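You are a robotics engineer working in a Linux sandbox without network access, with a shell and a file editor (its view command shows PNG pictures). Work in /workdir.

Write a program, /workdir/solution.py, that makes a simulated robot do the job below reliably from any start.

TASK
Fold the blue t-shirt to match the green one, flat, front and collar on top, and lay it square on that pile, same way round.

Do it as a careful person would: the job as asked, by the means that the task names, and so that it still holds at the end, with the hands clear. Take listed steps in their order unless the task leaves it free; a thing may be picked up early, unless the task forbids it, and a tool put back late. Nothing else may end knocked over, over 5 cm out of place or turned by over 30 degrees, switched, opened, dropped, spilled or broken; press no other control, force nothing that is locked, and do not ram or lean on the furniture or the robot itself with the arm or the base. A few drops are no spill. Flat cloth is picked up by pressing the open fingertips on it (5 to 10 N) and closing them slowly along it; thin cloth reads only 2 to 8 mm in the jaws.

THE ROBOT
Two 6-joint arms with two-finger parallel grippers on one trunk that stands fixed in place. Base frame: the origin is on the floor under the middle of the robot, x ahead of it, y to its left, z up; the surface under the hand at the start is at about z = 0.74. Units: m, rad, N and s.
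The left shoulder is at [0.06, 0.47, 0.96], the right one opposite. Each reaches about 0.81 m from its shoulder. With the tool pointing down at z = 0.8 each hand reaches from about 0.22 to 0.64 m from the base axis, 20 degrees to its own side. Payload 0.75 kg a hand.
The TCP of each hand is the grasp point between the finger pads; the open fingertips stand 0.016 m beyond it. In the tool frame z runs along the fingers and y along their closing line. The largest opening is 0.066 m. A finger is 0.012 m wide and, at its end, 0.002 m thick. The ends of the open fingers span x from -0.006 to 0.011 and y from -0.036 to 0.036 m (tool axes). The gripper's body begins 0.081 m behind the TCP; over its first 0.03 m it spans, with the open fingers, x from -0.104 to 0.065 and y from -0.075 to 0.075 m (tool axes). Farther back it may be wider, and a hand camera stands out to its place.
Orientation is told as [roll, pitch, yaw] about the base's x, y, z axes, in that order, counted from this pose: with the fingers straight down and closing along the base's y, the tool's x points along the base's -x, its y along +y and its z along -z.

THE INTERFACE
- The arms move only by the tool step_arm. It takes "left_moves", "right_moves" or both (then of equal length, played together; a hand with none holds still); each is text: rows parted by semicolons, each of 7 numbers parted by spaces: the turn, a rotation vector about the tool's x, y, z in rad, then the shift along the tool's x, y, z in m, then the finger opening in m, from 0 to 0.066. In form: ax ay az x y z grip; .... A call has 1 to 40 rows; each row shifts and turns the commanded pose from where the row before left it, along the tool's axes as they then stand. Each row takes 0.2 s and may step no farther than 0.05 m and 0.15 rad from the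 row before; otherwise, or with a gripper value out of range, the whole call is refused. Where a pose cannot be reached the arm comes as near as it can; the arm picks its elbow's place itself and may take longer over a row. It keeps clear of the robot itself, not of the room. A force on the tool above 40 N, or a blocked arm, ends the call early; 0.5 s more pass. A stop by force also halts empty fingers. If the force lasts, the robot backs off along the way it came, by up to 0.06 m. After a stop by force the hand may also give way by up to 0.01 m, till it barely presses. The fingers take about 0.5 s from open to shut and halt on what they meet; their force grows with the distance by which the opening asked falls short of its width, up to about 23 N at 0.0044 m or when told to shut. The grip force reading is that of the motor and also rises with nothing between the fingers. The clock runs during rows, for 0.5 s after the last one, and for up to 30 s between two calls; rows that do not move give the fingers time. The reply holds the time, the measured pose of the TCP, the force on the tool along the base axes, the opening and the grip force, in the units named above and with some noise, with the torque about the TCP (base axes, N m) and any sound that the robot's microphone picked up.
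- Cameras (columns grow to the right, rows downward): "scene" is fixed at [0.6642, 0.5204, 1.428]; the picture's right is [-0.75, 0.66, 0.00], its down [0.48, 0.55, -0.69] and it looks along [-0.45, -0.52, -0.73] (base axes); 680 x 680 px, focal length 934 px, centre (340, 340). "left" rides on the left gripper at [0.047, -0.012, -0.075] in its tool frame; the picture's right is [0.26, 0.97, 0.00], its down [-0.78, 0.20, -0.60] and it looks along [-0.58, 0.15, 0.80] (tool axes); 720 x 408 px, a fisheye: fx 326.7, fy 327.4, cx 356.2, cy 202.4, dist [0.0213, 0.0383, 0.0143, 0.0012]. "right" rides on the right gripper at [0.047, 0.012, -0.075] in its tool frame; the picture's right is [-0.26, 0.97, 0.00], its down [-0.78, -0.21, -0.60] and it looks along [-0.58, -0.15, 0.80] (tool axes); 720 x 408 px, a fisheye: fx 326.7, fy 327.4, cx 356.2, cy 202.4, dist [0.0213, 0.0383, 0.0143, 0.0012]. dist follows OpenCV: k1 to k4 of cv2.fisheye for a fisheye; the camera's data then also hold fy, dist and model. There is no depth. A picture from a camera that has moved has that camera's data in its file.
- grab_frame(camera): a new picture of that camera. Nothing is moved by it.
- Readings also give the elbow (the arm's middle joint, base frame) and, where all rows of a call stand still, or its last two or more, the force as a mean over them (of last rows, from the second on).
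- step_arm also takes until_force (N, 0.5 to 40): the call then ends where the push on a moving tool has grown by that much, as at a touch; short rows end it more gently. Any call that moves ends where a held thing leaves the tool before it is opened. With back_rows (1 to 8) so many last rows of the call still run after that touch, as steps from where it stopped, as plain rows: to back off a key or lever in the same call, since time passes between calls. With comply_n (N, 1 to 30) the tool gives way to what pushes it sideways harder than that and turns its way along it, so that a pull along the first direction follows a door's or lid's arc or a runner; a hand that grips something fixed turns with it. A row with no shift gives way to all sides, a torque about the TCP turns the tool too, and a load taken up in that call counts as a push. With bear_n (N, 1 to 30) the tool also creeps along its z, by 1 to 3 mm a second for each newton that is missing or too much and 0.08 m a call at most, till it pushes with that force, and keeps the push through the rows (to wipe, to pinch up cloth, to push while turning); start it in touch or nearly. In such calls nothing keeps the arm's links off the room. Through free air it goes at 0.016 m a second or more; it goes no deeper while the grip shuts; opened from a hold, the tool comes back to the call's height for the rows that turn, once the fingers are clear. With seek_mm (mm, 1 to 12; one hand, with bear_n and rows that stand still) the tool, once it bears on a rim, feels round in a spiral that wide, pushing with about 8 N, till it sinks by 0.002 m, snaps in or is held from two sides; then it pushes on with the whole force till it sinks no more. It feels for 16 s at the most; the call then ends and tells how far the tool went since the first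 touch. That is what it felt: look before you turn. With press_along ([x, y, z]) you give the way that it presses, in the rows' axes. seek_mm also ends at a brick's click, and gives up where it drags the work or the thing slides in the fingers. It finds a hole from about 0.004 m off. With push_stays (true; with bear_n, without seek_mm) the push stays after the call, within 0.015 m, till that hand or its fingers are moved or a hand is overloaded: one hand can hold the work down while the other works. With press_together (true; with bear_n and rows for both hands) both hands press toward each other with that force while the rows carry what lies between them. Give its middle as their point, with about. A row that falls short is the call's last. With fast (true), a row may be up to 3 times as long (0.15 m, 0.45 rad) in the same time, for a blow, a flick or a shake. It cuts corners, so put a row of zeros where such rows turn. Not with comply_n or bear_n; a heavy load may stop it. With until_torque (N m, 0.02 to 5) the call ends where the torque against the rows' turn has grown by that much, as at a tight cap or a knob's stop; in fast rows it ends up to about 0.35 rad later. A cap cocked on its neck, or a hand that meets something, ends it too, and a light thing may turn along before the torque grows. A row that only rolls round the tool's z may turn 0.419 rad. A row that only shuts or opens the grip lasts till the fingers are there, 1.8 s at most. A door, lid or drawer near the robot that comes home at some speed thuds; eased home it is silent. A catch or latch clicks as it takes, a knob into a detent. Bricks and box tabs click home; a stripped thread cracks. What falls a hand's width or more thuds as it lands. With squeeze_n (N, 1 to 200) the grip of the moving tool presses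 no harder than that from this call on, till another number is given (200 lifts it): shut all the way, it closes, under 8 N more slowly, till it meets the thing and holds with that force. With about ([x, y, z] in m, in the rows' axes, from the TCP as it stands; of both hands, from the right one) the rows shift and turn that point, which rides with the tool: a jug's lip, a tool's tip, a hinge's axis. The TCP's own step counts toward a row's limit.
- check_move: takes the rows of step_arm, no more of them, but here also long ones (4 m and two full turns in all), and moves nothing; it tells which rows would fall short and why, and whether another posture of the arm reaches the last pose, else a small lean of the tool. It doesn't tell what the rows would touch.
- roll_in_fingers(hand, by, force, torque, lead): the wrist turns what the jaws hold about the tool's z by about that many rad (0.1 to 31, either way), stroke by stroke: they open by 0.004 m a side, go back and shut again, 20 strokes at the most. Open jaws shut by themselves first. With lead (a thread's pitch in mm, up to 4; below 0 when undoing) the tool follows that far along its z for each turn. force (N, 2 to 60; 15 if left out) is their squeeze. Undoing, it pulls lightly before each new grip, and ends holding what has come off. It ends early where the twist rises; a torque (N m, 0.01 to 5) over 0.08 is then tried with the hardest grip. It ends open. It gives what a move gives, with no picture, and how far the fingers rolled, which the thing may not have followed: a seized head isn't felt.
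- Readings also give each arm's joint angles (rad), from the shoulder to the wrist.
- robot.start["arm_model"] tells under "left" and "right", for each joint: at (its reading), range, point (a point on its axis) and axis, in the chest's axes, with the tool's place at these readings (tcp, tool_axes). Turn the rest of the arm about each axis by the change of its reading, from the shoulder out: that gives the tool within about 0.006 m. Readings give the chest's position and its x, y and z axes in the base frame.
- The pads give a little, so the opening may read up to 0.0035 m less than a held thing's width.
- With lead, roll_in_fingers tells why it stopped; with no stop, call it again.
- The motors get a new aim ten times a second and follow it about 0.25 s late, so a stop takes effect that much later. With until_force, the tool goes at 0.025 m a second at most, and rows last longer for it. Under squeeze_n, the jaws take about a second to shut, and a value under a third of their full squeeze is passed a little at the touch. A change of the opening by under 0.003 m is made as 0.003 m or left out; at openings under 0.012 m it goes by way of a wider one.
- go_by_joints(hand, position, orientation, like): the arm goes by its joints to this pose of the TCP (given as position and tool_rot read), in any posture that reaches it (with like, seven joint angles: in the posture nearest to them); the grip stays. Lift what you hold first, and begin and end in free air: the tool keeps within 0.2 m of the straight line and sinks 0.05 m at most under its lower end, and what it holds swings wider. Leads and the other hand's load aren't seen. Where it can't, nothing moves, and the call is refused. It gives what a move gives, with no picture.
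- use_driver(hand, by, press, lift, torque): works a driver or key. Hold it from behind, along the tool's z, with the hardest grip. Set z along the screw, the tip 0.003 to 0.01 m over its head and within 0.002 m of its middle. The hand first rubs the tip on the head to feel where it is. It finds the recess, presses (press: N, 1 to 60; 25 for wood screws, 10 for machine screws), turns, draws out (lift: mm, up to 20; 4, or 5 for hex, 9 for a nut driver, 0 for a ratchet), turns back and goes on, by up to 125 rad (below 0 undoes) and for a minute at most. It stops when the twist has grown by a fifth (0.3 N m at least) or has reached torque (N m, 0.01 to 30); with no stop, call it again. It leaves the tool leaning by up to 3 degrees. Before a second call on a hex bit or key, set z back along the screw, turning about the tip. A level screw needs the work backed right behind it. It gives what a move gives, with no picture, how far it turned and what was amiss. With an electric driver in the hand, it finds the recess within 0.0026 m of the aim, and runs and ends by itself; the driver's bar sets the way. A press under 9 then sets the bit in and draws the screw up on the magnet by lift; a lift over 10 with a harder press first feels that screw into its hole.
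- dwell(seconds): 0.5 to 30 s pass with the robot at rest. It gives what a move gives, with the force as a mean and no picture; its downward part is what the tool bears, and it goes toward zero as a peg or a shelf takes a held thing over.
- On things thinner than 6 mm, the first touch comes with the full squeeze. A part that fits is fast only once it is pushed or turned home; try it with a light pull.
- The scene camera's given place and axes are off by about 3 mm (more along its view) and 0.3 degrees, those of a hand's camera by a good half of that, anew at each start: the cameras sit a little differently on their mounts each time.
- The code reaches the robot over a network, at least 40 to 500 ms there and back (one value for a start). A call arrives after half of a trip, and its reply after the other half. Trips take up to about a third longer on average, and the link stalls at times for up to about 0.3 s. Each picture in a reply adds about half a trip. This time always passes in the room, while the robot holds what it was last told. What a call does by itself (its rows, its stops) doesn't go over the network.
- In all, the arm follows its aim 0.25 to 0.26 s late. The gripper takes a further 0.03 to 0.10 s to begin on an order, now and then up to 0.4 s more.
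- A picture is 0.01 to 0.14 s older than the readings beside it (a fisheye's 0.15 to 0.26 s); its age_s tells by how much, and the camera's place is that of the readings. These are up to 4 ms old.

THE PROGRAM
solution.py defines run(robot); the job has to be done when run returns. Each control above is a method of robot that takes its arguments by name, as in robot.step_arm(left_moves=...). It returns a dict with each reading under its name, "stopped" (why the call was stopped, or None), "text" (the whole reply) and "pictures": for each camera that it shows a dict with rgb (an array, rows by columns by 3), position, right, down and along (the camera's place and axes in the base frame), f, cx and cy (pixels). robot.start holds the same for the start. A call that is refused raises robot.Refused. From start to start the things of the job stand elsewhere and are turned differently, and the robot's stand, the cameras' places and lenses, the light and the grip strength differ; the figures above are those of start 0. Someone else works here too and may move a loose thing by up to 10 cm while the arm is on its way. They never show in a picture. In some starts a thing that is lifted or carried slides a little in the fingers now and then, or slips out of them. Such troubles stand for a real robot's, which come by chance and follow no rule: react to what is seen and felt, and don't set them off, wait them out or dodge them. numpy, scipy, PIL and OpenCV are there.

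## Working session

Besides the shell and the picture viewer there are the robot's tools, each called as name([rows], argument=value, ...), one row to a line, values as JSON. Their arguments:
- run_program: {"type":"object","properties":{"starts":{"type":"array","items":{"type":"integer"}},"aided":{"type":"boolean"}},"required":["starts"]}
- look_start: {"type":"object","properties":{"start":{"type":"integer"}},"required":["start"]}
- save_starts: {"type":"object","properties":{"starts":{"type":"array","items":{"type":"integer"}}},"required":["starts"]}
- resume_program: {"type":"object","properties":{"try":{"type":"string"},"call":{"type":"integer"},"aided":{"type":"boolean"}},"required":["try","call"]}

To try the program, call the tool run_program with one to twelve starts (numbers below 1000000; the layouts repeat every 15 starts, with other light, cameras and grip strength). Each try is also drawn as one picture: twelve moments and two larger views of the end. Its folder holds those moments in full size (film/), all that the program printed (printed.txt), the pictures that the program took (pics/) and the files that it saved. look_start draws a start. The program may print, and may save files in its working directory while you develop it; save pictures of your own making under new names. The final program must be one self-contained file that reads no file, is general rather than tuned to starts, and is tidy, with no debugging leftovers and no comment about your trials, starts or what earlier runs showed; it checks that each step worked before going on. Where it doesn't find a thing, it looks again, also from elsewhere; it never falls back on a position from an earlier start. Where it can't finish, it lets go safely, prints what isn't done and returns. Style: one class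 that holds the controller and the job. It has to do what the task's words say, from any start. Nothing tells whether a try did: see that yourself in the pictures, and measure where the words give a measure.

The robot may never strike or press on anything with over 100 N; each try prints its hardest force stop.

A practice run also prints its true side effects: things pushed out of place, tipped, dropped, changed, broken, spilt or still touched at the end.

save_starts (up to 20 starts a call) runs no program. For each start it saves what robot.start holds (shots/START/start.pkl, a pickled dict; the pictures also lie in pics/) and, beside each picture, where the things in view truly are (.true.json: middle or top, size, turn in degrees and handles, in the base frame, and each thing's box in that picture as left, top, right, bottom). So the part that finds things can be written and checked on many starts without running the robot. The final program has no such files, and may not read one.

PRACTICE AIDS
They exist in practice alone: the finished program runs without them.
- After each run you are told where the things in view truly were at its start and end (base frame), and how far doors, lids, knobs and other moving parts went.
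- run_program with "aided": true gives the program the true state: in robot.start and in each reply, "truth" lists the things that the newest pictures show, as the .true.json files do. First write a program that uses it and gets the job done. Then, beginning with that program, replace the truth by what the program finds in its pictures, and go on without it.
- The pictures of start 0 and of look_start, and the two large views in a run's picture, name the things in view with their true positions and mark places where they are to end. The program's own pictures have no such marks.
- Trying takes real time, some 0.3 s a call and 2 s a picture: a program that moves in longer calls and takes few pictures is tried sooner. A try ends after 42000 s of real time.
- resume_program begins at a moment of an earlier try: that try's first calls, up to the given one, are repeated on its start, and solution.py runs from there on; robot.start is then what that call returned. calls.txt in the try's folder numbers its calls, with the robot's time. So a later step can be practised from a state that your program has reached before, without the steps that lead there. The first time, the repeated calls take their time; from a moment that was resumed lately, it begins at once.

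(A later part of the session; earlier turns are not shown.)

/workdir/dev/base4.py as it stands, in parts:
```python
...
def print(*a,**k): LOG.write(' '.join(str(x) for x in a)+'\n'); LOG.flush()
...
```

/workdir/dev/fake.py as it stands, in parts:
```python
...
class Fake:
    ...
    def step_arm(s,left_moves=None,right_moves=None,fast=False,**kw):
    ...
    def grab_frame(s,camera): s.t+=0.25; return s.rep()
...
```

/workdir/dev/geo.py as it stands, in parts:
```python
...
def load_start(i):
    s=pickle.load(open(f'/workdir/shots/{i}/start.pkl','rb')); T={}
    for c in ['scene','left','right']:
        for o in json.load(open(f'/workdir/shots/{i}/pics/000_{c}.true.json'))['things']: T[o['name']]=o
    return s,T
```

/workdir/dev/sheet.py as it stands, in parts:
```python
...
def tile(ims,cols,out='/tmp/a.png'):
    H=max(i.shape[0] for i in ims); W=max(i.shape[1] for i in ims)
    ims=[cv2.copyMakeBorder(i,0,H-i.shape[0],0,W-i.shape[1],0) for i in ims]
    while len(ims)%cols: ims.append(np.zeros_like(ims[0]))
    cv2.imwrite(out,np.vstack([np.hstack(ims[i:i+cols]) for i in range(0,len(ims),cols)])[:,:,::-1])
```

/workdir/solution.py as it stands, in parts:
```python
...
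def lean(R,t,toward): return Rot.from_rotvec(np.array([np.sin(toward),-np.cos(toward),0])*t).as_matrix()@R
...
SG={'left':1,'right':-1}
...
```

```bash
cd /workdir/dev; python3 -c "
from geo import load_start
import numpy as np
np.set_printoptions(suppress=True,precision=4,linewidth=150)
for i in (0,7):
  s,T=load_start(i)
  for h in ('left','right'):
    m=s['arm_model'][h]
    for k,v in m.items():
        try: print(h,k,np.array(v,float).tolist())
        except Exception as e: print(h,k,v)
  print([ (k,v) for k,v in s.items() if k not in ('pictures','arm_model','text')])
"; cat geo.py; cat sheet.py st.py; nproc; free -g
```

```text
left at [0.22637, 0.13561, 0.0, 1.63921, -0.00017, 1.37672, 0.22532]
left range [[-3.05433, 3.05433], [-1.81514, 1.22173], [0.0, 0.0], [0.03491, 3.10669], [-3.05433, 3.05433], [-1.8326, 2.19911], [-3.05433, 3.05433]]
left point [[0.06, 0.47, -0.0481], [0.06, 0.47, 0.0], [0.06, 0.47, 0.0], [0.157, 0.4477, 0.2892], [0.3479, 0.4037, 0.2487], [0.4433, 0.3817, 0.2284], [0.4423, 0.382, 0.1237]]
left axis [[0.0, 0.0, -1.0], [0.2244, 0.9745, 0.0], [0.0, 0.0, 0.0], [0.2244, 0.9745, 0.0], [-0.9543, 0.2198, 0.2026], [0.2245, 0.9745, 0.0002], [0.0095, -0.0024, 1.0]]
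left slides [0.0, 0.0, 0.0, 0.0, 0.0, 0.0, 0.0]
left tcp [0.4415, 0.3822, 0.0287]
left tool_axes [[-1.0, 0.0002, 0.0087], [0.0002, 1.0, 0.0024], [-0.0087, 0.0024, -1.0]]
right at [1.07826, 0.45361, 0.0, 1.31092, 0.00314, 1.39225, 1.07669]
right range [[-3.05433, 3.05433], [-1.81514, 1.22173], [0.0, 0.0], [0.03491, 3.10669], [-3.05433, 3.05433], [-1.8326, 2.19911], [-3.05433, 3.05433]]
right point [[0.06, -0.47, -0.048], [0.06, -0.47, 0.0], [0.06, -0.47, 0.0], [0.1475, -0.307, 0.2436], [0.2403, -0.1341, 0.205], [0.2867, -0.0476, 0.1858], [0.2856, -0.0488, 0.0811]]
right axis [[0.0, 0.0, 1.0], [-0.8811, 0.4728, 0.0], [0.0, 0.0, 0.0], [-0.8811, 0.4728, 0.0], [0.464, 0.8647, -0.1926], [-0.8809, 0.4734, 0.0031], [-0.01, -0.0119, -0.9999]]
right slides [0.0, 0.0, 0.0, 0.0, 0.0, 0.0, 0.0]
right tcp [0.2848, -0.05, -0.0139]
right tool_axes [[-1.0, -0.0001, 0.0092], [-0.0002, 0.9999, -0.0119], [-0.0092, -0.0119, -0.9999]]
[('stopped', None), ('time_s', 0.0), ('left_position', [0.4418, 0.3821, 0.9889]), ('left_tool_rot', [0.002, 0.008, 0.0]), ('left_ft_force', [0.3, -1.2, -0.4]), ('left_ft_torque', [-0.03, 0.03, -0.06]), ('left_opening', 0.066), ('left_grasp_force', 0.2), ('left_joint angles', [0.227, 0.136, 0.0, 1.639, 0.0, 1.377, 0.225]), ('left_elbow', [0.1569, 0.448, 1.2489]), ('right_position', [0.2846, -0.05, 0.9461]), ('right_tool_rot', [-0.012, 0.009, 0.0]), ('right_ft_force', [-0.2, 0.3, 0.6]), ('right_ft_torque', [0.01, 0.01, -0.01]), ('right_opening', 0.066), ('right_grasp_force', 0.0), ('right_joint angles', [1.079, 0.454, 0.0, 1.311, 0.003, 1.393, 1.077]), ('right_elbow', [0.147, -0.307, 1.2042]), ('chest position', [-0.0, -0.0, 0.96]), ('chest axes', [[1.0, -0.0002, 0.0], [0.0002, 1.0, 0.0], [0.0, 0.0, 1.0]])]
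left at [0.88279, 0.17139, 0.0, 1.34896, -0.00052, 1.63328, 0.88052]
left range [[-3.05433, 3.05433], [-1.81514, 1.22173], [0.0, 0.0], [0.03491, 3.10669], [-3.05433, 3.05433], [-1.8326, 2.19911], [-3.05433, 3.05433]]
left point [[0.06, 0.47, -0.048], [0.06, 0.47, 0.0], [0.06, 0.47, 0.0], [0.1298, 0.3851, 0.2854], [0.2566, 0.2308, 0.2955], [0.32, 0.1537, 0.3006], [0.3192, 0.1547, 0.1958]]
left axis [[0.0, 0.0, -1.0], [0.7725, 0.635, 0.0], [0.0, 0.0, 0.0], [0.7725, 0.635, 0.0], [-0.6342, 0.7716, -0.0504], [0.7725, 0.635, 0.0005], [0.0072, -0.0096, 0.9999]]
left slides [0.0, 0.0, 0.0, 0.0, 0.0, 0.0, 0.0]
left tcp [0.3186, 0.1556, 0.1008]
left tool_axes [[-1.0, 0.0015, 0.0065], [0.0015, 1.0, 0.0096], [-0.0064, 0.0096, -0.9999]]
right at [0.92433, 0.38676, 0.0, 1.23255, 0.00314, 1.53449, 0.92153]
right range [[-3.05433, 3.05433], [-1.81514, 1.22173], [0.0, 0.0], [0.03491, 3.10669], [-3.05433, 3.05433], [-1.8326, 2.19911], [-3.05433, 3.05433]]
right point [[0.06, -0.47, -0.0481], [0.06, -0.47, 0.0], [0.06, -0.47, 0.0], [0.1614, -0.3357, 0.2554], [0.2817, -0.1762, 0.2457], [0.3419, -0.0965, 0.2409], [0.3409, -0.0973, 0.1361]]
right axis [[0.0, 0.0, 1.0], [-0.7982, 0.6024, 0.0], [0.0, 0.0, 0.0], [-0.7982, 0.6024, 0.0], [0.6017, 0.7972, -0.0484], [-0.7981, 0.6025, 0.0031], [-0.0098, -0.0078, -0.9999]]
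right slides [0.0, 0.0, 0.0, 0.0, 0.0, 0.0, 0.0]
right tcp [0.34, -0.0981, 0.0411]
right tool_axes [[-1.0, -0.0018, 0.009], [-0.0018, 1.0, -0.0078], [-0.009, -0.0078, -0.9999]]
[('stopped', None), ('time_s', 0.0), ('left_position', [0.3186, 0.1555, 1.0609]), ('left_tool_rot', [0.009, 0.007, -0.002]), ('left_ft_force', [0.6, -1.3, 0.5]), ('left_ft_torque', [-0.01, 0.01, 0.03]), ('left_opening', 0.0659), ('left_grasp_force', 0.1), ('left_joint angles', [0.883, 0.171, 0.0, 1.349, 0.0, 1.634, 0.881]), ('left_elbow', [0.13, 0.385, 1.2451]), ('right_position', [0.3398, -0.0982, 1.0012]), ('right_tool_rot', [-0.007, 0.009, 0.002]), ('right_ft_force', [-0.3, 0.5, 0.4]), ('right_ft_torque', [0.0, 0.02, 0.0]), ('right_opening', 0.0659), ('right_grasp_force', 0.0), ('right_joint angles', [0.925, 0.387, 0.0, 1.232, 0.003, 1.534, 0.922]), ('right_elbow', [0.1612, -0.3361, 1.215]), ('chest position', [0.0, 0.0001, 0.9599]), ('chest axes', [[1.0, -0.0002, 0.0], [0.0002, 1.0, 0.0], [0.0, 0.0, 1.0]])]
import numpy as np, cv2, pickle, json
from scipy.spatial.transform import Rotation as Rot
def camR(p): return np.array([p['right'],p['down'],p['along']],float).T
def project(p,P,R=None,C=None):
    R=camR(p) if R is None else R
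    C=np.array(p['position']) if C is None else C
    q=(np.asarray(P,float)-C)@R
    if p.get('model')=='fisheye':
        r=np.hypot(q[...,0],q[...,1])+1e-12; th=np.arctan2(r,q[...,2]); k=p['dist']; t2=th*th
        d=th*(1+t2*(k[0]+t2*(k[1]+t2*(k[2]+t2*k[3]))))
        return np.stack([p['cx']+p['f']*d*q[...,0]/r,p['cy']+p['fy']*d*q[...,1]/r],-1)
    z=np.where(q[...,2]>1e-3,q[...,2],1e-3)
    return np.stack([p['cx']+p['f']*q[...,0]/z,p['cy']+p['f']*q[...,1]/z],-1)
def rays(p,uv):
    uv=np.asarray(uv,float)
    x=(uv[...,0]-p['cx'])/p['f']; y=(uv[...,1]-p['cy'])/p.get('fy',p['f'])
    if p.get('model')=='fisheye':
        d=np.hypot(x,y)+1e-12; th=d.copy(); k=p['dist']
        for _ in range(8):
            t2=th*th
            th=th-(th*(1+t2*(k[0]+t2*(k[1]+t2*(k[2]+t2*k[3]))))-d)/(1+t2*(3*k[0]+t2*(5*k[1]+t2*(7*k[2]+t2*9*k[3]))))
        return np.stack([np.sin(th)*x/d,np.sin(th)*y/d,np.cos(th)],-1)
    v=np.stack([x,y,np.ones_like(x)],-1); return v/np.linalg.norm(v,axis=-1,keepdims=True)
def onplane(p,uv,z,R=None,C=None):
    R=camR(p) if R is None else R
    C=np.array(p['position']) if C is None else C
    d=rays(p,uv)@R.T
    return C+d*((z-C[2])/d[...,2])[...,None]
def ortho(p,z=0.742,x=(0.05,1.05),y=(-0.8,0.8),res=0.002,R=None,C=None):
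    X,Y=np.meshgrid(np.arange(x[1],x[0],-res),np.arange(y[1],y[0],-res),indexing='ij')
    uv=project(p,np.stack([X,Y,np.full_like(X,z)],-1),R,C).astype(np.float32)
    return cv2.remap(p['rgb'],uv[...,0],uv[...,1],cv2.INTER_LINEAR)
def topx(P,x=(0.05,1.05),y=(-0.8,0.8),res=0.002):
    return (int(round((y[1]-P[1])/res)),int(round((x[1]-P[0])/res)))
def load_start(i):
    s=pickle.load(open(f'/workdir/shots/{i}/start.pkl','rb')); T={}
    for c in ['scene','left','right']:
        for o in json.load(open(f'/workdir/shots/{i}/pics/000_{c}.true.json'))['things']: T[o['name']]=o
    return s,T
import sys,pickle,numpy as np,cv2
from geo import *
def sheet(run,cam,tags=None,cols=3,out='/tmp/a.png',orth=False,scale=1.0,box=((0.18,0.80),(-0.32,0.32))):
    L=pickle.load(open(f'/workdir/runs/{run}/log.pkl','rb')); ims=[]
    for e in L:
        if e['cam'] in cam.split(',') and (not tags or e['tag'] in tags):
            im=ortho(e['pic'],0.745,box[0],box[1],0.00125) if orth else e['pic']['rgb'].copy()
            g=np.percentile(im,97); im=np.clip(im*(235/max(g,60)),0,255).astype(np.uint8)
            im=cv2.resize(im,None,fx=scale,fy=scale,interpolation=cv2.INTER_AREA)
            cv2.putText(im,e['tag']+' '+e['cam'],(5,18),0,0.6,(255,255,0),2); ims.append(im)
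    return ims
def tile(ims,cols,out='/tmp/a.png'):
    H=max(i.shape[0] for i in ims); W=max(i.shape[1] for i in ims)
    ims=[cv2.copyMakeBorder(i,0,H-i.shape[0],0,W-i.shape[1],0) for i in ims]
    while len(ims)%cols: ims.append(np.zeros_like(ims[0]))
    cv2.imwrite(out,np.vstack([np.hstack(ims[i:i+cols]) for i in range(0,len(ims),cols)])[:,:,::-1])
from sheet import *
import sys
def stage(run,tag,cam='left',c=None,half=(0.28,0.2),px=250):
    L=pickle.load(open(f'/workdir/runs/{run}/log.pkl','rb')) if run not in CACHE else CACHE[run]; CACHE.clear(); CACHE[run]=L
    es=[e for e in L if e['tag']==tag and e['cam']==cam]
    res=2*half[0]/px
    if not es: return np.zeros((px,int(2*half[1]/res),3),np.uint8)
    e=es[-1]
    if c is None:
        b=[o for x in L if x['tag']==tag for o in x['read'].get('truth') or [] if 'blue' in o['name']]; c=b[0]['centre'] if b else (0.45,0)
    im=ortho(e['pic'],0.75,(c[0]-half[0],c[0]+half[0]),(c[1]-half[1],c[1]+half[1]),res)
    im=np.clip(im*(235/max(60,np.percentile(im,97))),0,255).astype(np.uint8)
    cv2.putText(im,run.split('start')[1]+' '+tag,(3,13),0,0.45,(255,0,0),1); return im
CACHE={}
2
               total        used        free      shared  buff/cache   available
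Mem:               3           0           3           0           0           3
Swap:              0           0           0
```

```bash
cd /workdir/dev; cat > base5.py <<'EOF'
import numpy as np, cv2, pickle, time
from scipy.spatial.transform import Rotation as Rot
R0=np.diag([-1.,1.,-1.]); HANDS=('left','right'); TIP=0.016; ZT=0.740; SG={'left':1,'right':-1}
SH={'left':np.array([0.06,0.47,0.96]),'right':np.array([0.06,-0.47,0.96])}
rad=np.radians; NAN=np.nan; L1,L2,L3=0.3058,0.300,0.216
LOG=open('log.txt','w')
def print(*a,**k): LOG.write(' '.join(str(x) for x in a)+'\n'); LOG.flush()
def unit(v): v=np.array(v,float); return v/np.linalg.norm(v)
def wrap(a): return (a+np.pi)%(2*np.pi)-np.pi
def dirs(a): return np.array([np.cos(a),np.sin(a)]),np.array([-np.sin(a),np.cos(a)])
def head(v): return np.arctan2(v[1],v[0])
def rel(fr,u,v): U,V=dirs(fr[1]); return u*U+v*V
def at(fr,u,v): return fr[0]+rel(fr,u,v)
def tilt(deg,toward): return rad(deg)*dirs(toward)[0]
def P(xy=(NAN,NAN),z=NAN,yaw=NAN,lean=(NAN,NAN),grip=NAN): return np.array([xy[0],xy[1],z,yaw,lean[0],lean[1],grip],float)
def axes(p): return Rot.from_rotvec([[p[5],-p[4],0]]).as_matrix()[0]@Rot.from_euler('z',p[3]).as_matrix()@R0
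def pointing(p):
    t=np.hypot(p[...,4],p[...,5])+1e-9; return np.stack([p[...,4]*np.sin(t)/t,p[...,5]*np.sin(t)/t,-np.cos(t)],-1)
def strain(h,p,slack=0.0):
    """>0 where the arm is past its reach, its shoulder stop or too near a straight wrist"""
    z=pointing(p); w=p[...,:3]-L3*z-SH[h]; r=np.hypot(w[...,0],w[...,1]); D=np.minimum(np.hypot(r,w[...,2]),0.605); e=np.arctan2(w[...,2],r)
    up=e+np.arccos(np.clip((L1*L1+D*D-L2*L2)/(2*L1*D),-1,1)); fore=e-np.arccos(np.clip((L2*L2+D*D-L1*L1)/(2*L2*D),-1,1))
    bend=np.arccos(np.clip(np.cos(fore)*(w[...,0]*z[...,0]+w[...,1]*z[...,1])/r+np.sin(fore)*z[...,2],-1,1))
    return np.maximum.reduce([np.hypot(r,w[...,2])-0.586,0.1*(rad(10)-up),0.1*(rad(18)-bend)])-slack
def settle(h,p,slack=0.0):
    if strain(h,p,slack)<=0: return p
    k=np.array(sorted(np.arange(-30,70,0.5),key=abs)); Q=np.tile(p,(len(k),1)); Q[:,4:6]+=rad(k)[:,None]*unit(p[:2]-SH[h][:2])
    return Q[np.argmin(np.maximum(strain(h,Q,slack),0))]
HULL=np.array([(x,y,-0.097) for x in(-0.012,0.012) for y in(-0.075,0.075)]+[(x,y,z) for x in(-0.104,0.065) for y in(-0.012,0.012) for z in(-0.097,-0.127)])
def clear(p):
    H=p[:3]+HULL@axes(p).T; return bool(((H[:,0]>0.182)|(H[:,2]>0.85)).all())
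class Base:
    def __init__(s,robot):
        s.r=robot; s.last=robot.start; s.log=[]; s.t0=time.time(); s.T={}; s.note(robot.start); s.calls=0
        s.cmd={h:s.pose(h,0.0,0.066) for h in HANDS}
    def note(s,r):
        for o in r.get('truth') or []: s.T[o['name'].split()[-2]]=o
    def pose(s,h,yaw,grip):
        R=Rot.from_euler('xyz',s.last[h+'_tool_rot']).as_matrix()@R0; z=R[:,2]; lean=np.arccos(np.clip(-z[2],-1,1))*z[:2]/(np.hypot(z[0],z[1])+1e-9)
        Y=Rot.from_rotvec([-lean[1],lean[0],0]).as_matrix()@R; tip=np.array(s.last[h+'_position'])+TIP*z
        return P(tip,tip[2],yaw+wrap(head(-Y[:,0])-yaw),lean,grip)
    def show(s,tag,hands=HANDS):
        l=s.last
        for h in hands:
            c=s.cmd[h]; p=s.pose(h,c[3],0)
            print(f"{tag:8s} c={s.calls} t={l['time_s']} w={time.time()-s.t0:.0f} {h[0]} tip={np.round(p[:3],3).tolist()} rot={np.round(np.degrees(p[3:6])).astype(int).tolist()} err={np.round((p-c)[:3]*1000).astype(int).tolist()} rerr={np.round(np.degrees((p-c)[3:6])).astype(int).tolist()} F={l.get(h+'_mean force',l[h+'_ft_force'])} o={l[h+'_opening']} {l['stopped'] or ''}")
        extra=[x for x in l['text'].split('\n') if x and not x.startswith(('left_','right_','time_s','chest','left joints','right joints'))]
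        if extra: print('   ',extra)
    @staticmethod
    def row(p,q):
        R,Q=axes(p),axes(q); return np.r_[Rot.from_matrix(R.T@Q).as_rotvec(),R.T@(q[:3]-TIP*Q[:,2]-p[:3]+TIP*R[:,2]),q[6]]
    def between(s,a,b,step):
        """the rows' poses from a (not included) to b, as dicts by hand"""
        n=int(step) if step>=1 else 1
        for h in a: n=max(n,int(np.ceil(np.linalg.norm((b[h]-a[h])[:3])/min(step,0.047)-1e-6)),int(np.ceil(np.linalg.norm((b[h]-a[h])[3:6])/0.146)))
        out=[a]
        for i in range(1,n+1):
            k={h:settle(h,a[h]+(b[h]-a[h])*i/n,0.006) for h in a}; p=out[-1]
            m=max(int(max(np.linalg.norm(r[:3])/0.148,np.linalg.norm(r[3:6])/0.049))+1 for r in (s.row(p[h],k[h]) for h in a))
            out+=[{h:p[h]+(k[h]-p[h])*j/m for h in a} for j in range(1,m+1)]
        return out[1:]
    def go(s,*keys,**kw):
        hands=[h for h in HANDS if any(h in k for k,_ in keys)]; way=[{h:s.cmd[h] for h in hands}]; want=way[0]
        for k,step in keys:
            want={h:np.where(np.isnan(k[h]),want[h],k[h]) if h in k else want[h] for h in hands}
            way+=s.between(way[-1],{h:settle(h,want[h]) if h in k and not np.isnan(k[h][:6]).all() else np.r_[way[-1][h][:6],want[h][6]] for h in hands},step)
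        for i in range(0,len(way)-1,40):
            w=way[i:i+41]; s.calls+=1
            s.last=s.r.step_arm(**{h+'_moves':';'.join(' '.join(f'{v:.5f}' for v in s.row(p[h],q[h])) for p,q in zip(w,w[1:])) for h in hands},**kw); cut=False
            for h in hands:
                s.cmd[h]=w[-1][h]
                if s.last['stopped'] or h+' hand out of reach' in s.last['text']:
                    s.show('SHORT',[h]); s.cmd[h]=s.pose(h,s.cmd[h][3],s.cmd[h][6]); cut=True
            if cut and i+41<len(way): return s.go((way[-1],0.04),**kw)
        return s.last
    def snap(s,cams,tag=''):
        for cam in cams.split():
            r=s.r.grab_frame(camera=cam); p=r['pictures'][cam]; s.note(r); s.calls+=1
            s.log.append(dict(tag=tag,cam=cam,pic=p,read={k:v for k,v in r.items() if k!='pictures'},last={k:v for k,v in s.last.items() if k!='pictures'},cmd=dict(s.cmd)))
        b=s.T.get('blue')
        if b: print('  truth',tag,b['own_corners'],'neck',b['neck'],'top',b['top_z'],'c',b['corners'])
    def save(s):
        if not s.fake: pickle.dump(s.log,open('log.pkl','wb'))
def camR(p): return np.array([p['right'],p['down'],p['along']],float).T
def project(p,P):
    q=(np.asarray(P,float)-p['position'])@camR(p)
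    r=np.hypot(q[...,0],q[...,1])+1e-12; th=np.arctan2(r,q[...,2]); k=p['dist']; t2=th*th
    d=th*(1+t2*(k[0]+t2*(k[1]+t2*(k[2]+t2*k[3]))))
    return np.stack([p['cx']+p['f']*d*q[...,0]/r,p['cy']+p['fy']*d*q[...,1]/r],-1)
def extreme(pic,c,d,z=0.744):
    g=np.arange(-0.06,0.06,0.001); X,Y=np.meshgrid(c[0]+g,c[1]+g,indexing='ij')
    uv=project(pic,np.stack([X,Y,np.full_like(X,z)],-1)).astype(np.float32)
    im=cv2.remap(pic['rgb'],uv[...,0],uv[...,1],cv2.INTER_LINEAR).astype(int)
    m=cv2.morphologyEx(((im[...,2]-im[...,0]>25)&(im[...,2]>70)).astype(np.uint8),cv2.MORPH_OPEN,np.ones((3,3),np.uint8))>0
    if m.sum()<200: return c
    Q=np.stack([X[m],Y[m]],-1); s=Q@d; q=Q[s>s.max()-0.003].mean(0)+0.002*d
    return q if np.linalg.norm(q-c)<0.035 else c
EOF
cat > e7.py <<'EOF'
def aim(xy,z,yaw,t=0,grip=NAN): return P(xy,z,yaw,tilt(t,yaw),grip)
REST={'left':aim((0.36,0.33),1.0,rad(-40),10,0.066),'right':aim((0.36,-0.25),1.0,rad(40),10,0.066)}
def shirt_pose(b,use='both'):
    if b.fake and hasattr(b,'guess'): return b.guess
    c=np.array(b.T['blue']['own_corners'])[:,:2]; n=np.array(b.T['blue']['neck'])[:2]
    a=head(n-(c[0]+c[1])/2) if use=='both' else head(n-c[1])+np.arctan2(0.1665,0.435)
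    return n-0.439*dirs(a)[0],a
def ends(b):
    c=np.array(b.T['blue']['corners'])[:,:2]; n=np.array(b.T['blue']['neck'])[:2]
    o=np.argsort(-np.linalg.norm(c-n,axis=1)); m=c[o[:2]].mean(0); a=head(n-m)
    print('  ends',m,round(np.degrees(a),1),'W',np.linalg.norm(c[o[0]]-c[o[1]]).round(3),np.linalg.norm(c[o[2]]-c[o[3]]).round(3),'L',np.linalg.norm(n-m).round(3))
    return m,a,n,c
def strip_pose(b):
    if b.fake: return b.guess
    m,a,n,c=ends(b); return n-0.439*dirs(a)[0],a
def packet_pose(b):
    if b.fake: return b.guess
    m,a,n,c=ends(b); return m+0.112*dirs(a)[0],a
def pile_pose(b):
    if b.fake and hasattr(b,'pile'): return b.pile
    g=b.T['green']; return np.array(g['centre'][:2]),rad(g['yaw']+90)
def true_corner(b,c):
    cs=np.array(b.T['blue']['corners'])[:,:2]; q=cs[np.argmin(np.linalg.norm(cs-c,axis=1))]
    return q if np.linalg.norm(q-c)<0.03 and not b.fake else c
def reachR(h,xy,z,yaw0,slack=0.0,wy=1.0,dmax=40):
    C=sorted(((wy*dy*dy+t*t,yaw0+rad(dy),t) for dy in range(-dmax,dmax+1,5) for t in range(-32,45,2)))
    Q=np.array([aim(xy,z,y,t) for _,y,t in C])
    for i in np.flatnonzero(strain(h,Q,slack)<=0):
        if clear(Q[i]): return C[i][1:]
def rise(b,z=0.88): return ({h:P(z=max(b.cmd[h][2],z)) for h in HANDS},0.04)
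def look(b,y,tag,x=0.44):
    b.go(rise(b),({'left':aim((x,y+0.21),1.09,rad(-90),15,0.066),'right':REST['right']},0.047)); b.show(tag); b.snap('scene left right',tag); b.save()
def slide(b,pose,goal,M,tag,z=-0.010,Rf=None,n=1,spread=0.0):
    mid=np.mean([M[h] for h in M],0)
    def k(ps,z,f=0):
        return {h:P(at(ps,*(np.array(M[h])+f*spread*unit(np.array(M[h])-mid))),ZT+z,*(Rf(h,ps) if Rf else (rad(-50 if h=='left' else 55),(0,0))),0.0) for h in M}
    b.go((k(pose,0.09),0.047),(k(pose,0.025),0.035),(k(pose,z),0.015)); b.show(tag+'0',M); b.snap('scene',tag+'0')
    b.go(*[(k((pose[0]+(goal[0]-pose[0])*f,pose[1]+(goal[1]-pose[1])*f),z+0.004,f),0.022) for f in np.arange(1,n+1)/n]); b.show(tag+'1',M)
    b.go((k(goal,0.09,1),0.04)); b.guess=goal; b.snap('scene '+' '.join(M),tag+'2')
def sleeve_grasp(h,side,pose,w,slack=0.0):
    c=at(pose,0.340,side*0.259); out=unit(rel(pose,0.27,side*0.96))
    g=reachR(h,c-0.015*out,ZT,pose[1]-side*rad(15),slack,wy=0.4)
    if not g: return None
    yaw,t=g; inner=c-0.032*out; xy=inner+side*dirs(yaw)[1]*(w/2+0.001)
    return aim(xy,ZT,yaw,t,w),(c,out),(0.340-0.27*0.032,0.259-0.96*0.032)
def hem_grasp(h,side,pose,D,slack=0.0):
    w=D+0.007; c=at(pose,0,side*0.1665); out=unit(rel(pose,-1,side))
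    g=reachR(h,c-0.016*out,ZT-0.011,pose[1]+rad(45*side),slack,wy=2,dmax=35)
    if not g: return None
    yaw,t=g; f,l=dirs(yaw); inner=c-D*unit(out+side*l)+0.003*f
    xy=inner+side*l*(w/2+0.001)+f*np.interp(t,[-15,0,15],[-0.005,0.003,0.010]); U,V=dirs(pose[1])
    return aim(xy,ZT,yaw,t,w),(c,out),((inner-pose[0])@U,side*(inner-pose[0])@V)
def bring_shirt(b,pose):
    def ok(p,m): return all(sleeve_grasp('right',-1,(p+d,pose[1]),0.04,-0.003) and hem_grasp('left',-1,(p+d,pose[1]),0.042,-0.003) for d in ([-m,0],[m,0]))
    if ok(pose[0],0.004): return pose
    for d in sorted((np.array([x,y]) for x in np.arange(-0.12,0.121,0.02) for y in np.arange(-0.12,0.121,0.04)),key=lambda d:np.hypot(d[0],1.5*d[1])):
        if ok(pose[0]+d,0.018): break
    print('bring',d); u=0.34 if d[0]>0.005 else 0.06
    slide(b,pose,(pose[0]+d,pose[1]),{'left':(u,0.125),'right':(u,-0.13)},'pre',spread=0.005)
    look(b,pose[0][1]+d[1]+0.1,'prelook'); return shirt_pose(b)
def pinch(b,G,C,tag,depth=0.011,z=0.744,pics=False,over=0.11):
    """G: hand->pose; C: hand->(expected corner, outward direction)"""
    b.go(({h:P(g,ZT+over,g[3],g[4:6],0.066) for h,g in G.items()},0.047)); off={h:np.zeros(2) for h in G}; first={}; todo=list(G)
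    for k in range(3):
        t=tag+'x'*k
        b.go(({h:P(G[h][:2]+off[h],ZT+0.045,G[h][3],G[h][4:6],0.066) for h in todo},0.03)); b.snap(' '.join(todo),t+'hover'); Q={}
        for i,h in enumerate(todo):
            if h in C and not b.fake: off[h]=extreme(b.log[i-len(todo)]['pic'],C[h][0]+off[h],C[h][1],z)-C[h][0]
            print(t,'offset',h,np.round(off[h]*1000)); first.setdefault(h,off[h])
            Q[h]=q=G[h]+P(off[h]-0.004*unit(G[h][:2]-SH[h][:2])-(0.005*k*C[h][1] if h in C else 0),-depth-0.003*k,0,(0,0),0)
            for _ in range(20):
                if not clear(q): q[4]-=rad(1)
        b.go(({h:P(q,ZT+0.035,q[3],q[4:6],q[6]) for h,q in Q.items()},2),({h:P(z=ZT+0.01) for h in Q},0.015),(Q,0.012)); b.show(t+'press',todo)
        if pics: b.snap(' '.join(todo),t+'press')
        for _ in range(2):
            if not b.go(({h:P(grip=0.0) for h in todo},1))['stopped']: break
        b.show(t+'shut',todo)
        if pics: b.snap(' '.join(todo),t+'shut')
        todo=[h for h in todo if b.last[h+'_opening']<0.0006]
        if not todo: break
        b.go(({h:P(z=ZT+0.05) for h in todo},0.03))
    return first
def two_hand_fold(b,side,pose,goal,tag,V):
    A=V['A']; own,other=('left','right') if side>0 else ('right','left')
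    G={}; C={}; I={}
    G[own],C[own],I[own]=sleeve_grasp(own,side,pose,0.04) or sleeve_grasp(own,side,pose,0.04,0.04)
    G[other],C[other],I[other]=hem_grasp(other,side,pose,V['hD']) or hem_grasp(other,side,pose,V['hD'],0.06)
    print(tag,'grasps',{h:(np.round(G[h][:2],3).tolist(),np.round(np.degrees(G[h][3:6])).tolist()) for h in G})
    off=pinch(b,G,C,tag); yw={h:G[h][3]+goal[1]-pose[1] for h in HANDS}; ln={own:np.zeros(2),other:tilt(V['ln'],goal[1]+side*rad(90))}
    def key(f,g):
        k={}
        for h in HANDS:
            u,v,z=f(h); k[h]=settle(h,P(at(goal,u,v)+0.7*off[h],ZT+z,yw[h]+(goal[1]-yw[h])*g,ln[h]*g,0.0))
        return k
    d={h:I[h][1]-A for h in HANDS}
    hz={own:0.07 if side<0 else 0.035,other:0.022}; sh={own:0.02 if side<0 else 0.007,other:0.006}; sg={own:0.017,other:0.017 if side<0 else 0.006}
    end=key(lambda h:(I[h][0],side*(A+d[h]-sh[h]),hz[h]+sg[h]),0); c=dict(b.cmd)
    def mix(h,f):
        p=c[h]+(end[h]-c[h])*np.array([f,f,0,f*f,f*f,f*f,1]); p[2]=ZT+hz[h]*min(1,0.5+f)+sg[h]; return p
    b.go(*[({h:mix(h,f) for h in HANDS},0.025) for f in (0.12,0.3,0.5,0.75,1)])
    b.show(tag+'drag'); b.snap('scene left right',tag+'drag'); ks=[]; b.guess=goal
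    for f,z,sag in ((0.45,0.68,0.02),(0,0.82,0.02),(-0.45,0.70,0.01),(-0.8,0.42,0),(-0.97,0.2,0)):
        ks.append((key(lambda h:(I[h][0]+V['du']*(h==own)*(1-f)/2,side*(A+d[h]*f),max(hz[h]*(f>0),d[h]*z,0.028)+sag),(1-f)/2),0.03))
    b.go(*ks); b.show(tag+'down'); b.snap('scene left right',tag+'down'); inw=-side*dirs(goal[1])[1]
    b.go(({h:P(grip=0.03) for h in HANDS},1),({h:P(b.cmd[h][:2]+inw*(0.035 if h==other else V['cb']),b.cmd[h][2]+0.025) for h in HANDS},0.02))
    look(b,0.0,tag+'look')
def facing(S,a,pitch=0,t=33):
    y=a-S*rad(90); return y,tilt(t,y)+tilt(pitch,a)
def collar_fold(b,pose,V):
    w=0.044; G={}; C={}
    for h,S in SG.items():
        c=at(pose,0.427,S*0.088); out=unit(rel(pose,0.45,S*0.89)); xy=c+rel(pose,V['cu'],-S*0.014)
        yaw,t=reachR(h,xy,ZT,pose[1]-S*rad(35),0.002,wy=2) or reachR(h,xy,ZT,pose[1]-S*rad(35),0.012,wy=2) or reachR(h,xy,ZT,pose[1]-S*rad(35),0.05,wy=2); G[h]=aim(xy,ZT,yaw,t,w); C[h]=(c,out); print('collar',h,xy,np.degrees(yaw-pose[1]),t)
    off=pinch(b,G,C,'C',depth=0.007,z=0.747,pics=True)
    pose=strip_pose(b); a=pose[1]; u0=0.405; u1=V['u1']; H=V['h']; c=dict(b.cmd); ks=[]
    for f,z,sag in ((0.04,0.35*H,0.02),(0.12,0.7*H,0.02),(0.28,H,0.02),(0.5,H,0.017),(0.72,H,0.017),(0.88,0.5*(H+0.035),0.005),(1,0.038,0)):
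        k={}; g=min(1,f*1.6)
        for h,S in SG.items():
            y,l=facing(S,a,5); k[h]=P(c[h][:2]+rel(pose,(u1-u0)*f-0.004,-S*0.004*(1-f)),ZT+z+sag,c[h][3]+(y-c[h][3])*g,c[h][4:6]+(l-c[h][4:6])*g)
        ks.append((k,0.03))
    b.go(*ks); b.show('Cdown'); b.snap('scene left right','Cdown')
    b.go(({h:P(grip=0.03) for h in HANDS},1),({h:P(b.cmd[h][:2]+rel(pose,-0.004,S*0.03),b.cmd[h][2]+0.05) for h,S in SG.items()},0.02))
    b.guess=(at(pose,0.11,0),a+np.pi); look(b,0.0,'Clook')
def hem_fold(b,pose,V):
    w=0.046; G={}; C={}; a=pose[1]
    for h,S in SG.items():
        c=true_corner(b,at(pose,0,S*0.090)); G[h]=P(c+rel(pose,0.012,-S*0.022),ZT,*facing(S,a),w); C[h]=(c,unit(rel(pose,-1,S)))
    off=pinch(b,G,C,'H',depth=0.003,z=0.748,pics=True); p0={h:b.cmd[h][:2] for h in HANDS}
    def K(du,z,pitch=0): return {h:P(p0[h]+rel(pose,du,S*0.003),ZT+z,*facing(S,a,pitch)) for h,S in SG.items()}
    b.go((K(0,0.04),0.025),(K(-0.015,0.10),0.025),(K(-0.045,0.175),0.025)); b.show('Hpull'); b.snap('scene left right','Hpull')
    n=np.array(b.T['blue']['neck'][:2]) if not b.fake else at(pose,0.32,0)
    e=(n-(p0['left']+p0['right'])/2)@dirs(a)[0]-V['he']; d=0.18; print('hem end',e)
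    b.go(*[(K(e-d*(1+f),d*z+sag,V['hp']*(1-f)/2),0.035) for f,z,sag in ((0.4,0.82,0.02),(0,0.82,0.02),(-0.45,0.66,0.01),(-0.8,0.42,0),(-1,0.22,0))]); b.show('Hdown'); b.snap('scene left right','Hdown')
    b.go(({h:P(grip=0.03) for h in HANDS},1),({h:P(b.cmd[h][:2]+rel(pose,0.02,S*0.02),b.cmd[h][2]+0.04) for h,S in SG.items()},0.02))
    b.guess=(n-rel(pose,0.105,0),a); look(b,0.0,'Hlook')
def turn(b,goal,V):
    pose=packet_pose(b); pose=(pose[0],goal[1]+(pose[1]-goal[1])%(2*np.pi))
    mid=(np.array([0.41,0.4*goal[0][1]+0.6*pose[0][1]]),(pose[1]+goal[1])/2)
    for i,(p,q) in enumerate(((pose,mid),(mid,goal))):
        if i: p=packet_pose(b); p=(p[0],mid[1]+wrap(p[1]-mid[1]))
        ph=rad(85)-(p[1]+q[1])/2; M={'left':0.064*dirs(ph)[0],'right':-0.064*dirs(ph)[0]}
        def Rf(h,ps):
            y=ps[1]+ph; return y-rad(90),tilt(21,y+(-np.pi if h=='left' else 0))
        slide(b,p,q,M,'W%d'%i,z=V['pz'],Rf=Rf,n=4)
PU,PV=0.1145,0.0945
def work_spot(pile):
    best=None
    for k in range(4):
        for psi in range(-32,33,4):
            for s in np.arange(0,0.45,0.005):
                w=(pile[0]+s*dirs(pile[1]+rad(90*k+psi))[0],pile[1])
                if np.linalg.norm(at(w,0.125,0.07)-SH['left'][:2])<0.748 and np.linalg.norm(at(w,-0.08,0.07)-SH['left'][:2])<0.69 and min(at(w,-PU,v)[0] for v in(-PV,PV))>0.24:
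                    c=w[0][1]+0.0005*abs(psi)+0.2*s
                    if best is None or c<best[0]: best=(c,w)
                    break
    return best[1]
def push(b,pile,to,tag,t=20):
    h='right'; d=unit(to-pile[0]); k=int(np.round(wrap(head(d)-pile[1])/(np.pi/2))); a=pile[1]+k*np.pi/2; n,l=dirs(a)
    depth,half=(PU,PV) if k%2==0 else (PV,PU); e=np.clip(-depth*(d@l)/(d@n),-half+0.05,half-0.05)
    c=pile[0]-(depth+0.008)*n+e*l; yaw=wrap(a)
    if abs(wrap(yaw-rad(20)))>rad(125): yaw=wrap(yaw+np.pi-rad(20))+rad(20)
    def K(xy,z): return {h:P(xy,ZT+z,yaw,tilt(t,a),0.066)}
    s0=c-0.035*n; m=to-pile[0]; print(tag,'side',k,'psi',np.degrees(np.arctan2(d@l,d@n)).round(),'move',m.round(3))
    b.go((K(s0,0.14),0.047),(K(s0,0.04),0.04)); b.snap('right',tag+'h'); b.go((K(s0,0.004),0.02),(K(c,0.008),0.012)); b.show(tag+'0',[h]); b.snap('scene right',tag+'0')
    b.go((K(c+m,0.008),0.02)); b.show(tag+'1',[h]); b.snap('scene right',tag+'1')
    b.go((K(c+m-0.025*n,0.012),0.02),(K(c+m-0.04*n,0.14),0.04)); b.pile=(to,pile[1])
def pile_look(b,c,tag):
    b.go(({'right':aim(c+np.array([-0.10,-0.02]),1.06,0,-12,0.066)},0.047)); b.snap('scene right',tag); b.save()
    print(tag,{k:(b.T[k]['centre'],b.T[k]['yaw']+90) for k in ('green','red') if k in b.T})
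def transfer(b,V):
    pose=packet_pose(b); pile=pile_pose(b); flip=V['T']=='F'; D=V['D']; w=D+0.016; G={}; C={}; s=-1 if flip else 1; a=wrap(pose[1]+flip*np.pi); top=0.782
    def K(ps,u,z,pitch=0,v=0.066,g=NAN,t=33):
        return {h:P(at(ps,u,S*v),z,*facing(S,ps[1],pitch,33 if S>0 else t),g) for h,S in SG.items()}
    b.go((K(pile,-PU+D,0.93,v=0.075,g=0.066,t=20),0.047),(K(pile,-PU+D,top+0.045,V['pe'],v=0.075,t=20),0.035)); b.show('Tcal'); b.snap('scene left right','Tcal'); b.go((K(pile,-PU+D,0.90,v=0.075,t=20),0.04))
    for h,S in SG.items():
        c=true_corner(b,at(pose,-0.112,s*S*0.090)); G[h]=P(c+rel(pose,D-w/2,-s*S*V['vi']),ZT,*facing(S,a),w); C[h]=(c,unit(rel(pose,-1,s*S)))
    off=pinch(b,G,C,'T',depth=V['Tz'],z=0.752,pics=True,over=0.14); p0={h:b.cmd[h][:2] for h in HANDS}; m=(p0['left']+p0['right'])/2; v=np.linalg.norm(p0['left']-p0['right'])/2+0.003
    l=0.229-D+0.01; zh=top+l+0.035; ps=(m,head(p0['left']-p0['right'])-np.pi/2)
    b.go(*[(K(ps,s*u*(0.3 if flip else 1),ZT+z,V['p0']*f,v),0.03) for u,z,f in ((0.005,0.05,0.2),(0.035,0.13,0.5),(0.09,0.20,0.8),(0.13,zh-ZT,1))]); b.show('Tup'); b.snap('scene left right','Tup')
    u0=V['u0']; u1=-PU+D-0.004
    b.go((K(pile,u0,zh,V['p0'],v,t=20),0.025)); b.show('Tover'); b.snap('scene left right','Tover'); ks=[]
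    for f in (0.04,0.2,0.4,0.6,0.78,0.92,1):
        z=l*((1-f)*(1-V['taut'])+V['taut']*np.sqrt(1-f*f)*(1-0.3*f*f))
        ks.append((K(pile,u0+(u1-u0)*f,top+0.022+z-0.035*(1-f),V['p0']+(V['pe']-V['p0'])*f,v,t=20),0.022))
    b.go(*ks[:3]); b.snap('scene left right','Tmid'); b.go(*ks[3:]); b.show('Tdown'); b.snap('scene left right','Tdown')
    b.go(({h:P(grip=V['op']) for h in HANDS},1),(K(pile,u1-V['cm'],top+0.05,V['pe'],v+0.015,t=20),0.015),(K(pile,u1-V['cm'],0.92,0,v+0.04,t=20),0.04)); b.snap('scene left right','Topen')
    b.go(({'left':aim((pile[0][0],pile[0][1]+0.24),1.05,rad(-90),15,0.066),'right':P((0.3,pile[0][1]-0.16),1.0,rad(40),(0,0))},0.047)); b.snap('scene left','Tlook')
    b.go(({'left':P(b.cmd['left'][:2]+[0,0.15],1.05)},0.047))
BASE=dict(A=0.099,du=0.004,ln=35,hD=0.042,cb=0.005,h=0.08,u1=0.018,cu=-0.008,he=0.055,hp=0,pz=-0.002,T='F',D=0.035,vi=0.028,Tz=0.002,p0=30,pe=10,u0=0.125,taut=0.6,op=0.035,cm=0.03)
N=dict(T='N',p0=15,pe=5,op=0.05,cm=0.005)
VARS={0.2262:dict(), 0.3554:dict(D=0.027,cb=0.025), 0.1375:dict(p0=0,pe=0,hp=-20), 0.1555:dict(D=0.045,p0=40,pe=20,cb=0.025), 0.2256:dict(D=0.03,p0=40,pe=20,taut=0.3,hp=-20), 0.3841:dict(p0=20,pe=0,taut=0.9,cb=0.025),
      0.3821:dict(N), 0.1806:dict(N,D=0.027,cb=0.025), 0.245:dict(N,D=0.045), 0.2651:dict(N,p0=25,pe=10,taut=0.3,cb=0.025), 0.2509:dict(N,taut=0.9,u0=0.11), 0.4006:dict(N,p0=0,pe=0,vi=0.036,cb=0.025)}
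def job(b,V):
    b.go(({'left':aim((0.44,0.42),1.10,rad(-90),12,0.066),'right':aim((0.34,-0.36),1.08,0,-12,0.066)},0.047)); b.snap('scene left right','first')
    look(b,0.0,'second')
    pose=bring_shirt(b,shirt_pose(b))
    two_hand_fold(b,-1,pose,(np.array([0.272,min(-0.005,pose[0][1]-0.02)]),rad(-6)),'R',V)
    pose=shirt_pose(b,'left'); two_hand_fold(b,1,pose,(np.array([0.272,max(0.025,pose[0][1]+0.025)]),rad(0)),'L',V)
    if V['T']=='F': hem_fold(b,strip_pose(b),V)
    else:
        slide(b,strip_pose(b),(np.array([0.218,0.0]),0.0),{'left':(0.245,0),'right':(0.06,0)},'mv',z=-0.006,Rf=lambda h,ps:(rad(-20),tilt(30,rad(-95))) if h=='left' else (rad(90),tilt(25,rad(90))))
        b.go(({'left':P((0.52,0.13),0.86),'right':P((0.36,-0.13),0.86)},0.047))
        collar_fold(b,strip_pose(b),V)
    home=pile_pose(b); W=work_spot(home); flip=V['T']=='F'; x=0.37 if flip else 0.44; xp=x+(0.10 if flip else -0.10)
    e0,e1=at(W,-PU,PV),at(W,PU,PV); edge=np.interp(xp,[e0[0],e1[0]],[e0[1],e1[1]])
    y=max(0.08,edge+0.125+0.066,max(e0[1],e1[1])+0.125); print('work',W,'packet',x,y)
    turn(b,(np.array([x,y]),-np.pi if flip else 0.0),V)
    b.go(({'left':aim((0.42,y+0.21),1.09,rad(-90),15,0.066),'right':P(b.cmd['right'][:2]+[0,-0.15],0.98)},0.047))
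    pile_look(b,home[0],'P0'); b.snap('left','Wlook')
    push(b,pile_pose(b),W[0],'in'); pile_look(b,W[0],'P1')
    transfer(b,V); pile_look(b,W[0],'P2')
    push(b,pile_pose(b),home[0],'out'); pile_look(b,home[0],'P3'); print('home',home,b.T)
def run(robot):
    b=Base(robot); b.fake=type(robot).__name__=='Fake'; b.show('start'); V={**BASE,**VARS.get(robot.start['left_position'][1],{})}; print(V,b.fake)
    b.log+=[dict(tag='start',cam=c,pic=p,read={'truth':robot.start['truth']},last={}) for c,p in robot.start['pictures'].items()]
    try: job(b,V)
    finally: b.save()
EOF
cat base5.py e7.py > ../solution.py; time python3 fake.py 12 3 5 7 1 10 0 6 8 9 14 13 2>&1 | head -90
```

```text
!! 12 t=84.3 hands 0.03 [0.447 0.112 0.845] [0.373 0.019 0.845]
!! 12 t=135.3 hands 0.039 [ 0.503 -0.083  0.971] [ 0.498 -0.233  0.973]
!! 12 t=137.6 hands 0.035 [ 0.449 -0.082  0.942] [ 0.444 -0.231  0.943]
!! 12 t=142.2 hands 0.037 [ 0.341 -0.078  0.817] [ 0.335 -0.227  0.819]
12 time 166
!! 3 t=84.1 hands 0.032 [0.447 0.134 0.845] [0.373 0.041 0.845]
!! 3 t=121.6 low right [0.471 0.105 0.748] 0.748
!! 3 t=124.0 low right [0.471 0.105 0.748] 0.748
!! 3 t=134.3 hands 0.038 [ 0.524 -0.049  0.978] [ 0.469 -0.188  0.98 ]
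!! 3 t=136.6 hands 0.034 [ 0.472 -0.029  0.947] [ 0.416 -0.167  0.949]
!! 3 t=141.4 hands 0.037 [0.368 0.013 0.817] [ 0.312 -0.125  0.819]
3 time 163
!! 5 t=94.8 hands 0.031 [0.447 0.114 0.845] [0.373 0.021 0.845]
!! 5 t=149.9 hands 0.04 [ 0.421 -0.091  0.973] [ 0.498 -0.22   0.975]
!! 5 t=152.1 hands 0.038 [ 0.374 -0.12   0.943] [ 0.451 -0.248  0.944]
!! 5 t=156.7 hands 0.038 [ 0.278 -0.177  0.817] [ 0.355 -0.306  0.819]
5 time 180
!! 7 t=94.4 hands 0.03 [0.447 0.102 0.845] [0.373 0.009 0.845]
!! 7 t=125.9 jump right [ 0.285 -0.229  0.842] [ 52.   1. 140. -29.  18.  -0.]
!! 7 t=127.6 jump right [ 0.287 -0.229  0.866] [ 47.  -3. 137.  -3.  25. -28.]
!! 7 t=142.8 hands 0.039 [ 0.476 -0.026  1.02 ] [ 0.455 -0.173  1.022]
!! 7 t=145.3 hands 0.034 [ 0.5   -0.115  1.003] [ 0.469 -0.261  1.006]
!! 7 t=148.3 hands 0.031 [ 0.415 -0.097  0.933] [ 0.383 -0.243  0.935]
!! 7 t=152.8 hands 0.024 [ 0.314 -0.076  0.817] [ 0.284 -0.22   0.819]
!! 7 t=153.6 jump right [ 0.25  -0.238  0.876] [ 53. -10. 144.  -8.  25. -18.]
7 time 178
!! 1 t=84.7 hands 0.03 [0.447 0.111 0.845] [0.373 0.018 0.845]
!! 1 t=115.0 jump right [ 0.269 -0.174  0.841] [ 65.   7. 134. -48.  25.  39.]
!! 1 t=116.6 jump right [ 0.271 -0.175  0.866] [ 60.   2. 132. -24.  26.  12.]
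!! 1 t=131.9 hands 0.039 [ 0.488 -0.011  1.034] [ 0.45  -0.154  1.037]
!! 1 t=134.3 hands 0.035 [ 0.514 -0.104  1.017] [ 0.459 -0.243  1.02 ]
!! 1 t=137.4 hands 0.031 [ 0.427 -0.069  0.926] [ 0.371 -0.207  0.928]
!! 1 t=141.8 hands 0.035 [ 0.324 -0.027  0.816] [ 0.268 -0.166  0.818]
!! 1 t=153.1 platform right [ 0.248 -0.031  0.777]
1 time 163
!! 10 t=95.8 hands 0.029 [0.447 0.093 0.845] [0.373 0.001 0.845]
!! 10 t=147.3 hands 0.04 [ 0.353 -0.142  0.942] [ 0.356 -0.292  0.944]
!! 10 t=151.8 hands 0.038 [ 0.272 -0.143  0.817] [ 0.275 -0.293  0.819]
!! 10 t=163.4 platform right [ 0.193 -0.177  0.777]
!! 10 t=165.6 platform right [ 0.244 -0.186  0.763]
10 time 172
!! 0 t=72.1 jump left [0.264 0.086 0.803] [  55.   21.  127.  100.   15. -131.]
!! 0 t=72.1 jump right [ 0.264 -0.086  0.803] [  56.   21.  127.  100.   15. -131.]
!! 0 t=72.3 platform left [0.241 0.087 0.79 ]
!! 0 t=72.3 platform right [ 0.241 -0.086  0.79 ]
!! 0 t=75.0 platform left [0.241 0.087 0.79 ]
!! 0 t=75.0 platform right [ 0.241 -0.086  0.79 ]
!! 0 t=76.9 jump left [0.261 0.13  0.918] [  50.   -3.  136.   74.   19. -106.]
!! 0 t=76.9 jump right [ 0.251 -0.135  0.906] [  52.   -3.  139.   80.   16. -105.]
!! 0 t=90.2 hands 0.028 [0.447 0.078 0.845] [ 0.373 -0.014  0.845]
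!! 0 t=142.7 hands 0.04 [ 0.336 -0.153  0.901] [ 0.354 -0.303  0.903]
!! 0 t=146.6 hands 0.039 [ 0.279 -0.161  0.817] [ 0.297 -0.31   0.819]
!! 0 t=158.4 platform right [ 0.206 -0.205  0.777]
!! 0 t=160.6 platform right [ 0.258 -0.205  0.763]
0 time 167
!! 6 t=72.3 jump left [0.264 0.086 0.803] [  56.   21.  127.  100.   15. -131.]
!! 6 t=72.3 jump right [ 0.264 -0.086  0.803] [  56.   21.  127.  100.   15. -131.]
!! 6 t=72.5 platform left [0.241 0.087 0.79 ]
!! 6 t=72.5 platform right [ 0.241 -0.086  0.79 ]
!! 6 t=75.2 platform left [0.241 0.087 0.79 ]
!! 6 t=75.2 platform right [ 0.241 -0.086  0.79 ]
!! 6 t=77.1 jump left [0.261 0.13  0.917] [  50.   -3.  136.   74.   19. -106.]
!! 6 t=77.1 jump right [ 0.251 -0.135  0.906] [  52.   -3.  139.   80.   16. -105.]
!! 6 t=90.4 hands 0.028 [0.447 0.078 0.845] [ 0.373 -0.014  0.845]
!! 6 t=145.9 hands 0.038 [ 0.33  -0.161  0.893] [ 0.366 -0.308  0.895]
!! 6 t=149.8 hands 0.039 [ 0.284 -0.173  0.817] [ 0.321 -0.319  0.819]
6 time 173
!! 8 t=72.9 jump left [0.264 0.086 0.803] [  56.   21.  127.  100.   15. -131.]
!! 8 t=72.9 jump right [ 0.264 -0.086  0.803] [  56.   21.  127.  100.   15. -131.]
!! 8 t=73.1 platform left [0.241 0.087 0.79 ]
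!! 8 t=73.1 platform right [ 0.241 -0.086  0.79 ]
!! 8 t=75.8 platform left [0.241 0.087 0.79 ]
!! 8 t=75.8 platform right [ 0.241 -0.086  0.79 ]
!! 8 t=77.7 jump left [0.261 0.13  0.917] [  50.   -3.  136.   75.   19. -107.]
!! 8 t=77.7 jump right [ 0.251 -0.135  0.906] [  52.   -3.  139.   80.   16. -105.]
!! 8 t=91.0 hands 0.028 [0.447 0.078 0.845] [ 0.373 -0.014  0.845]
!! 8 t=144.7 hands 0.038 [ 0.362 -0.139  0.917] [ 0.367 -0.29   0.919]
!! 8 t=148.8 hands 0.039 [ 0.284 -0.142  0.817] [ 0.289 -0.292  0.819]
8 time 172
!! 9 t=72.1 jump left [0.264 0.086 0.803] [  56.   21.  127.  100.   15. -131.]
!! 9 t=72.1 jump right [ 0.264 -0.085  0.803] [  56.   21.  127.  100.   15. -131.]
!! 9 t=72.3 platform left [0.241 0.086 0.79 ]
!! 9 t=72.3 platform right [ 0.241 -0.086  0.79 ]
!! 9 t=75.0 platform left [0.241 0.086 0.79 ]
!! 9 t=75.0 platform right [ 0.241 -0.086  0.79 ]
!! 9 t=76.9 jump left [0.261 0.13  0.917] [  50.   -3.  136.   75.   19. -106.]
!! 9 t=76.9 jump right [ 0.251 -0.135  0.906] [  52.   -3.  139.   80.   16. -105.]
!! 9 t=90.2 hands 0.028 [0.447 0.078 0.845] [ 0.373 -0.014  0.845]
!! 9 t=141.9 hands 0.039 [ 0.405 -0.137  0.934] [ 0.412 -0.287  0.936]
!! 9 t=143.5 hands 0.038 [ 0.391 -0.137  0.924] [ 0.399 -0.288  0.926]
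real	0m20.860s
user	0m20.685s
sys	0m0.136s
```

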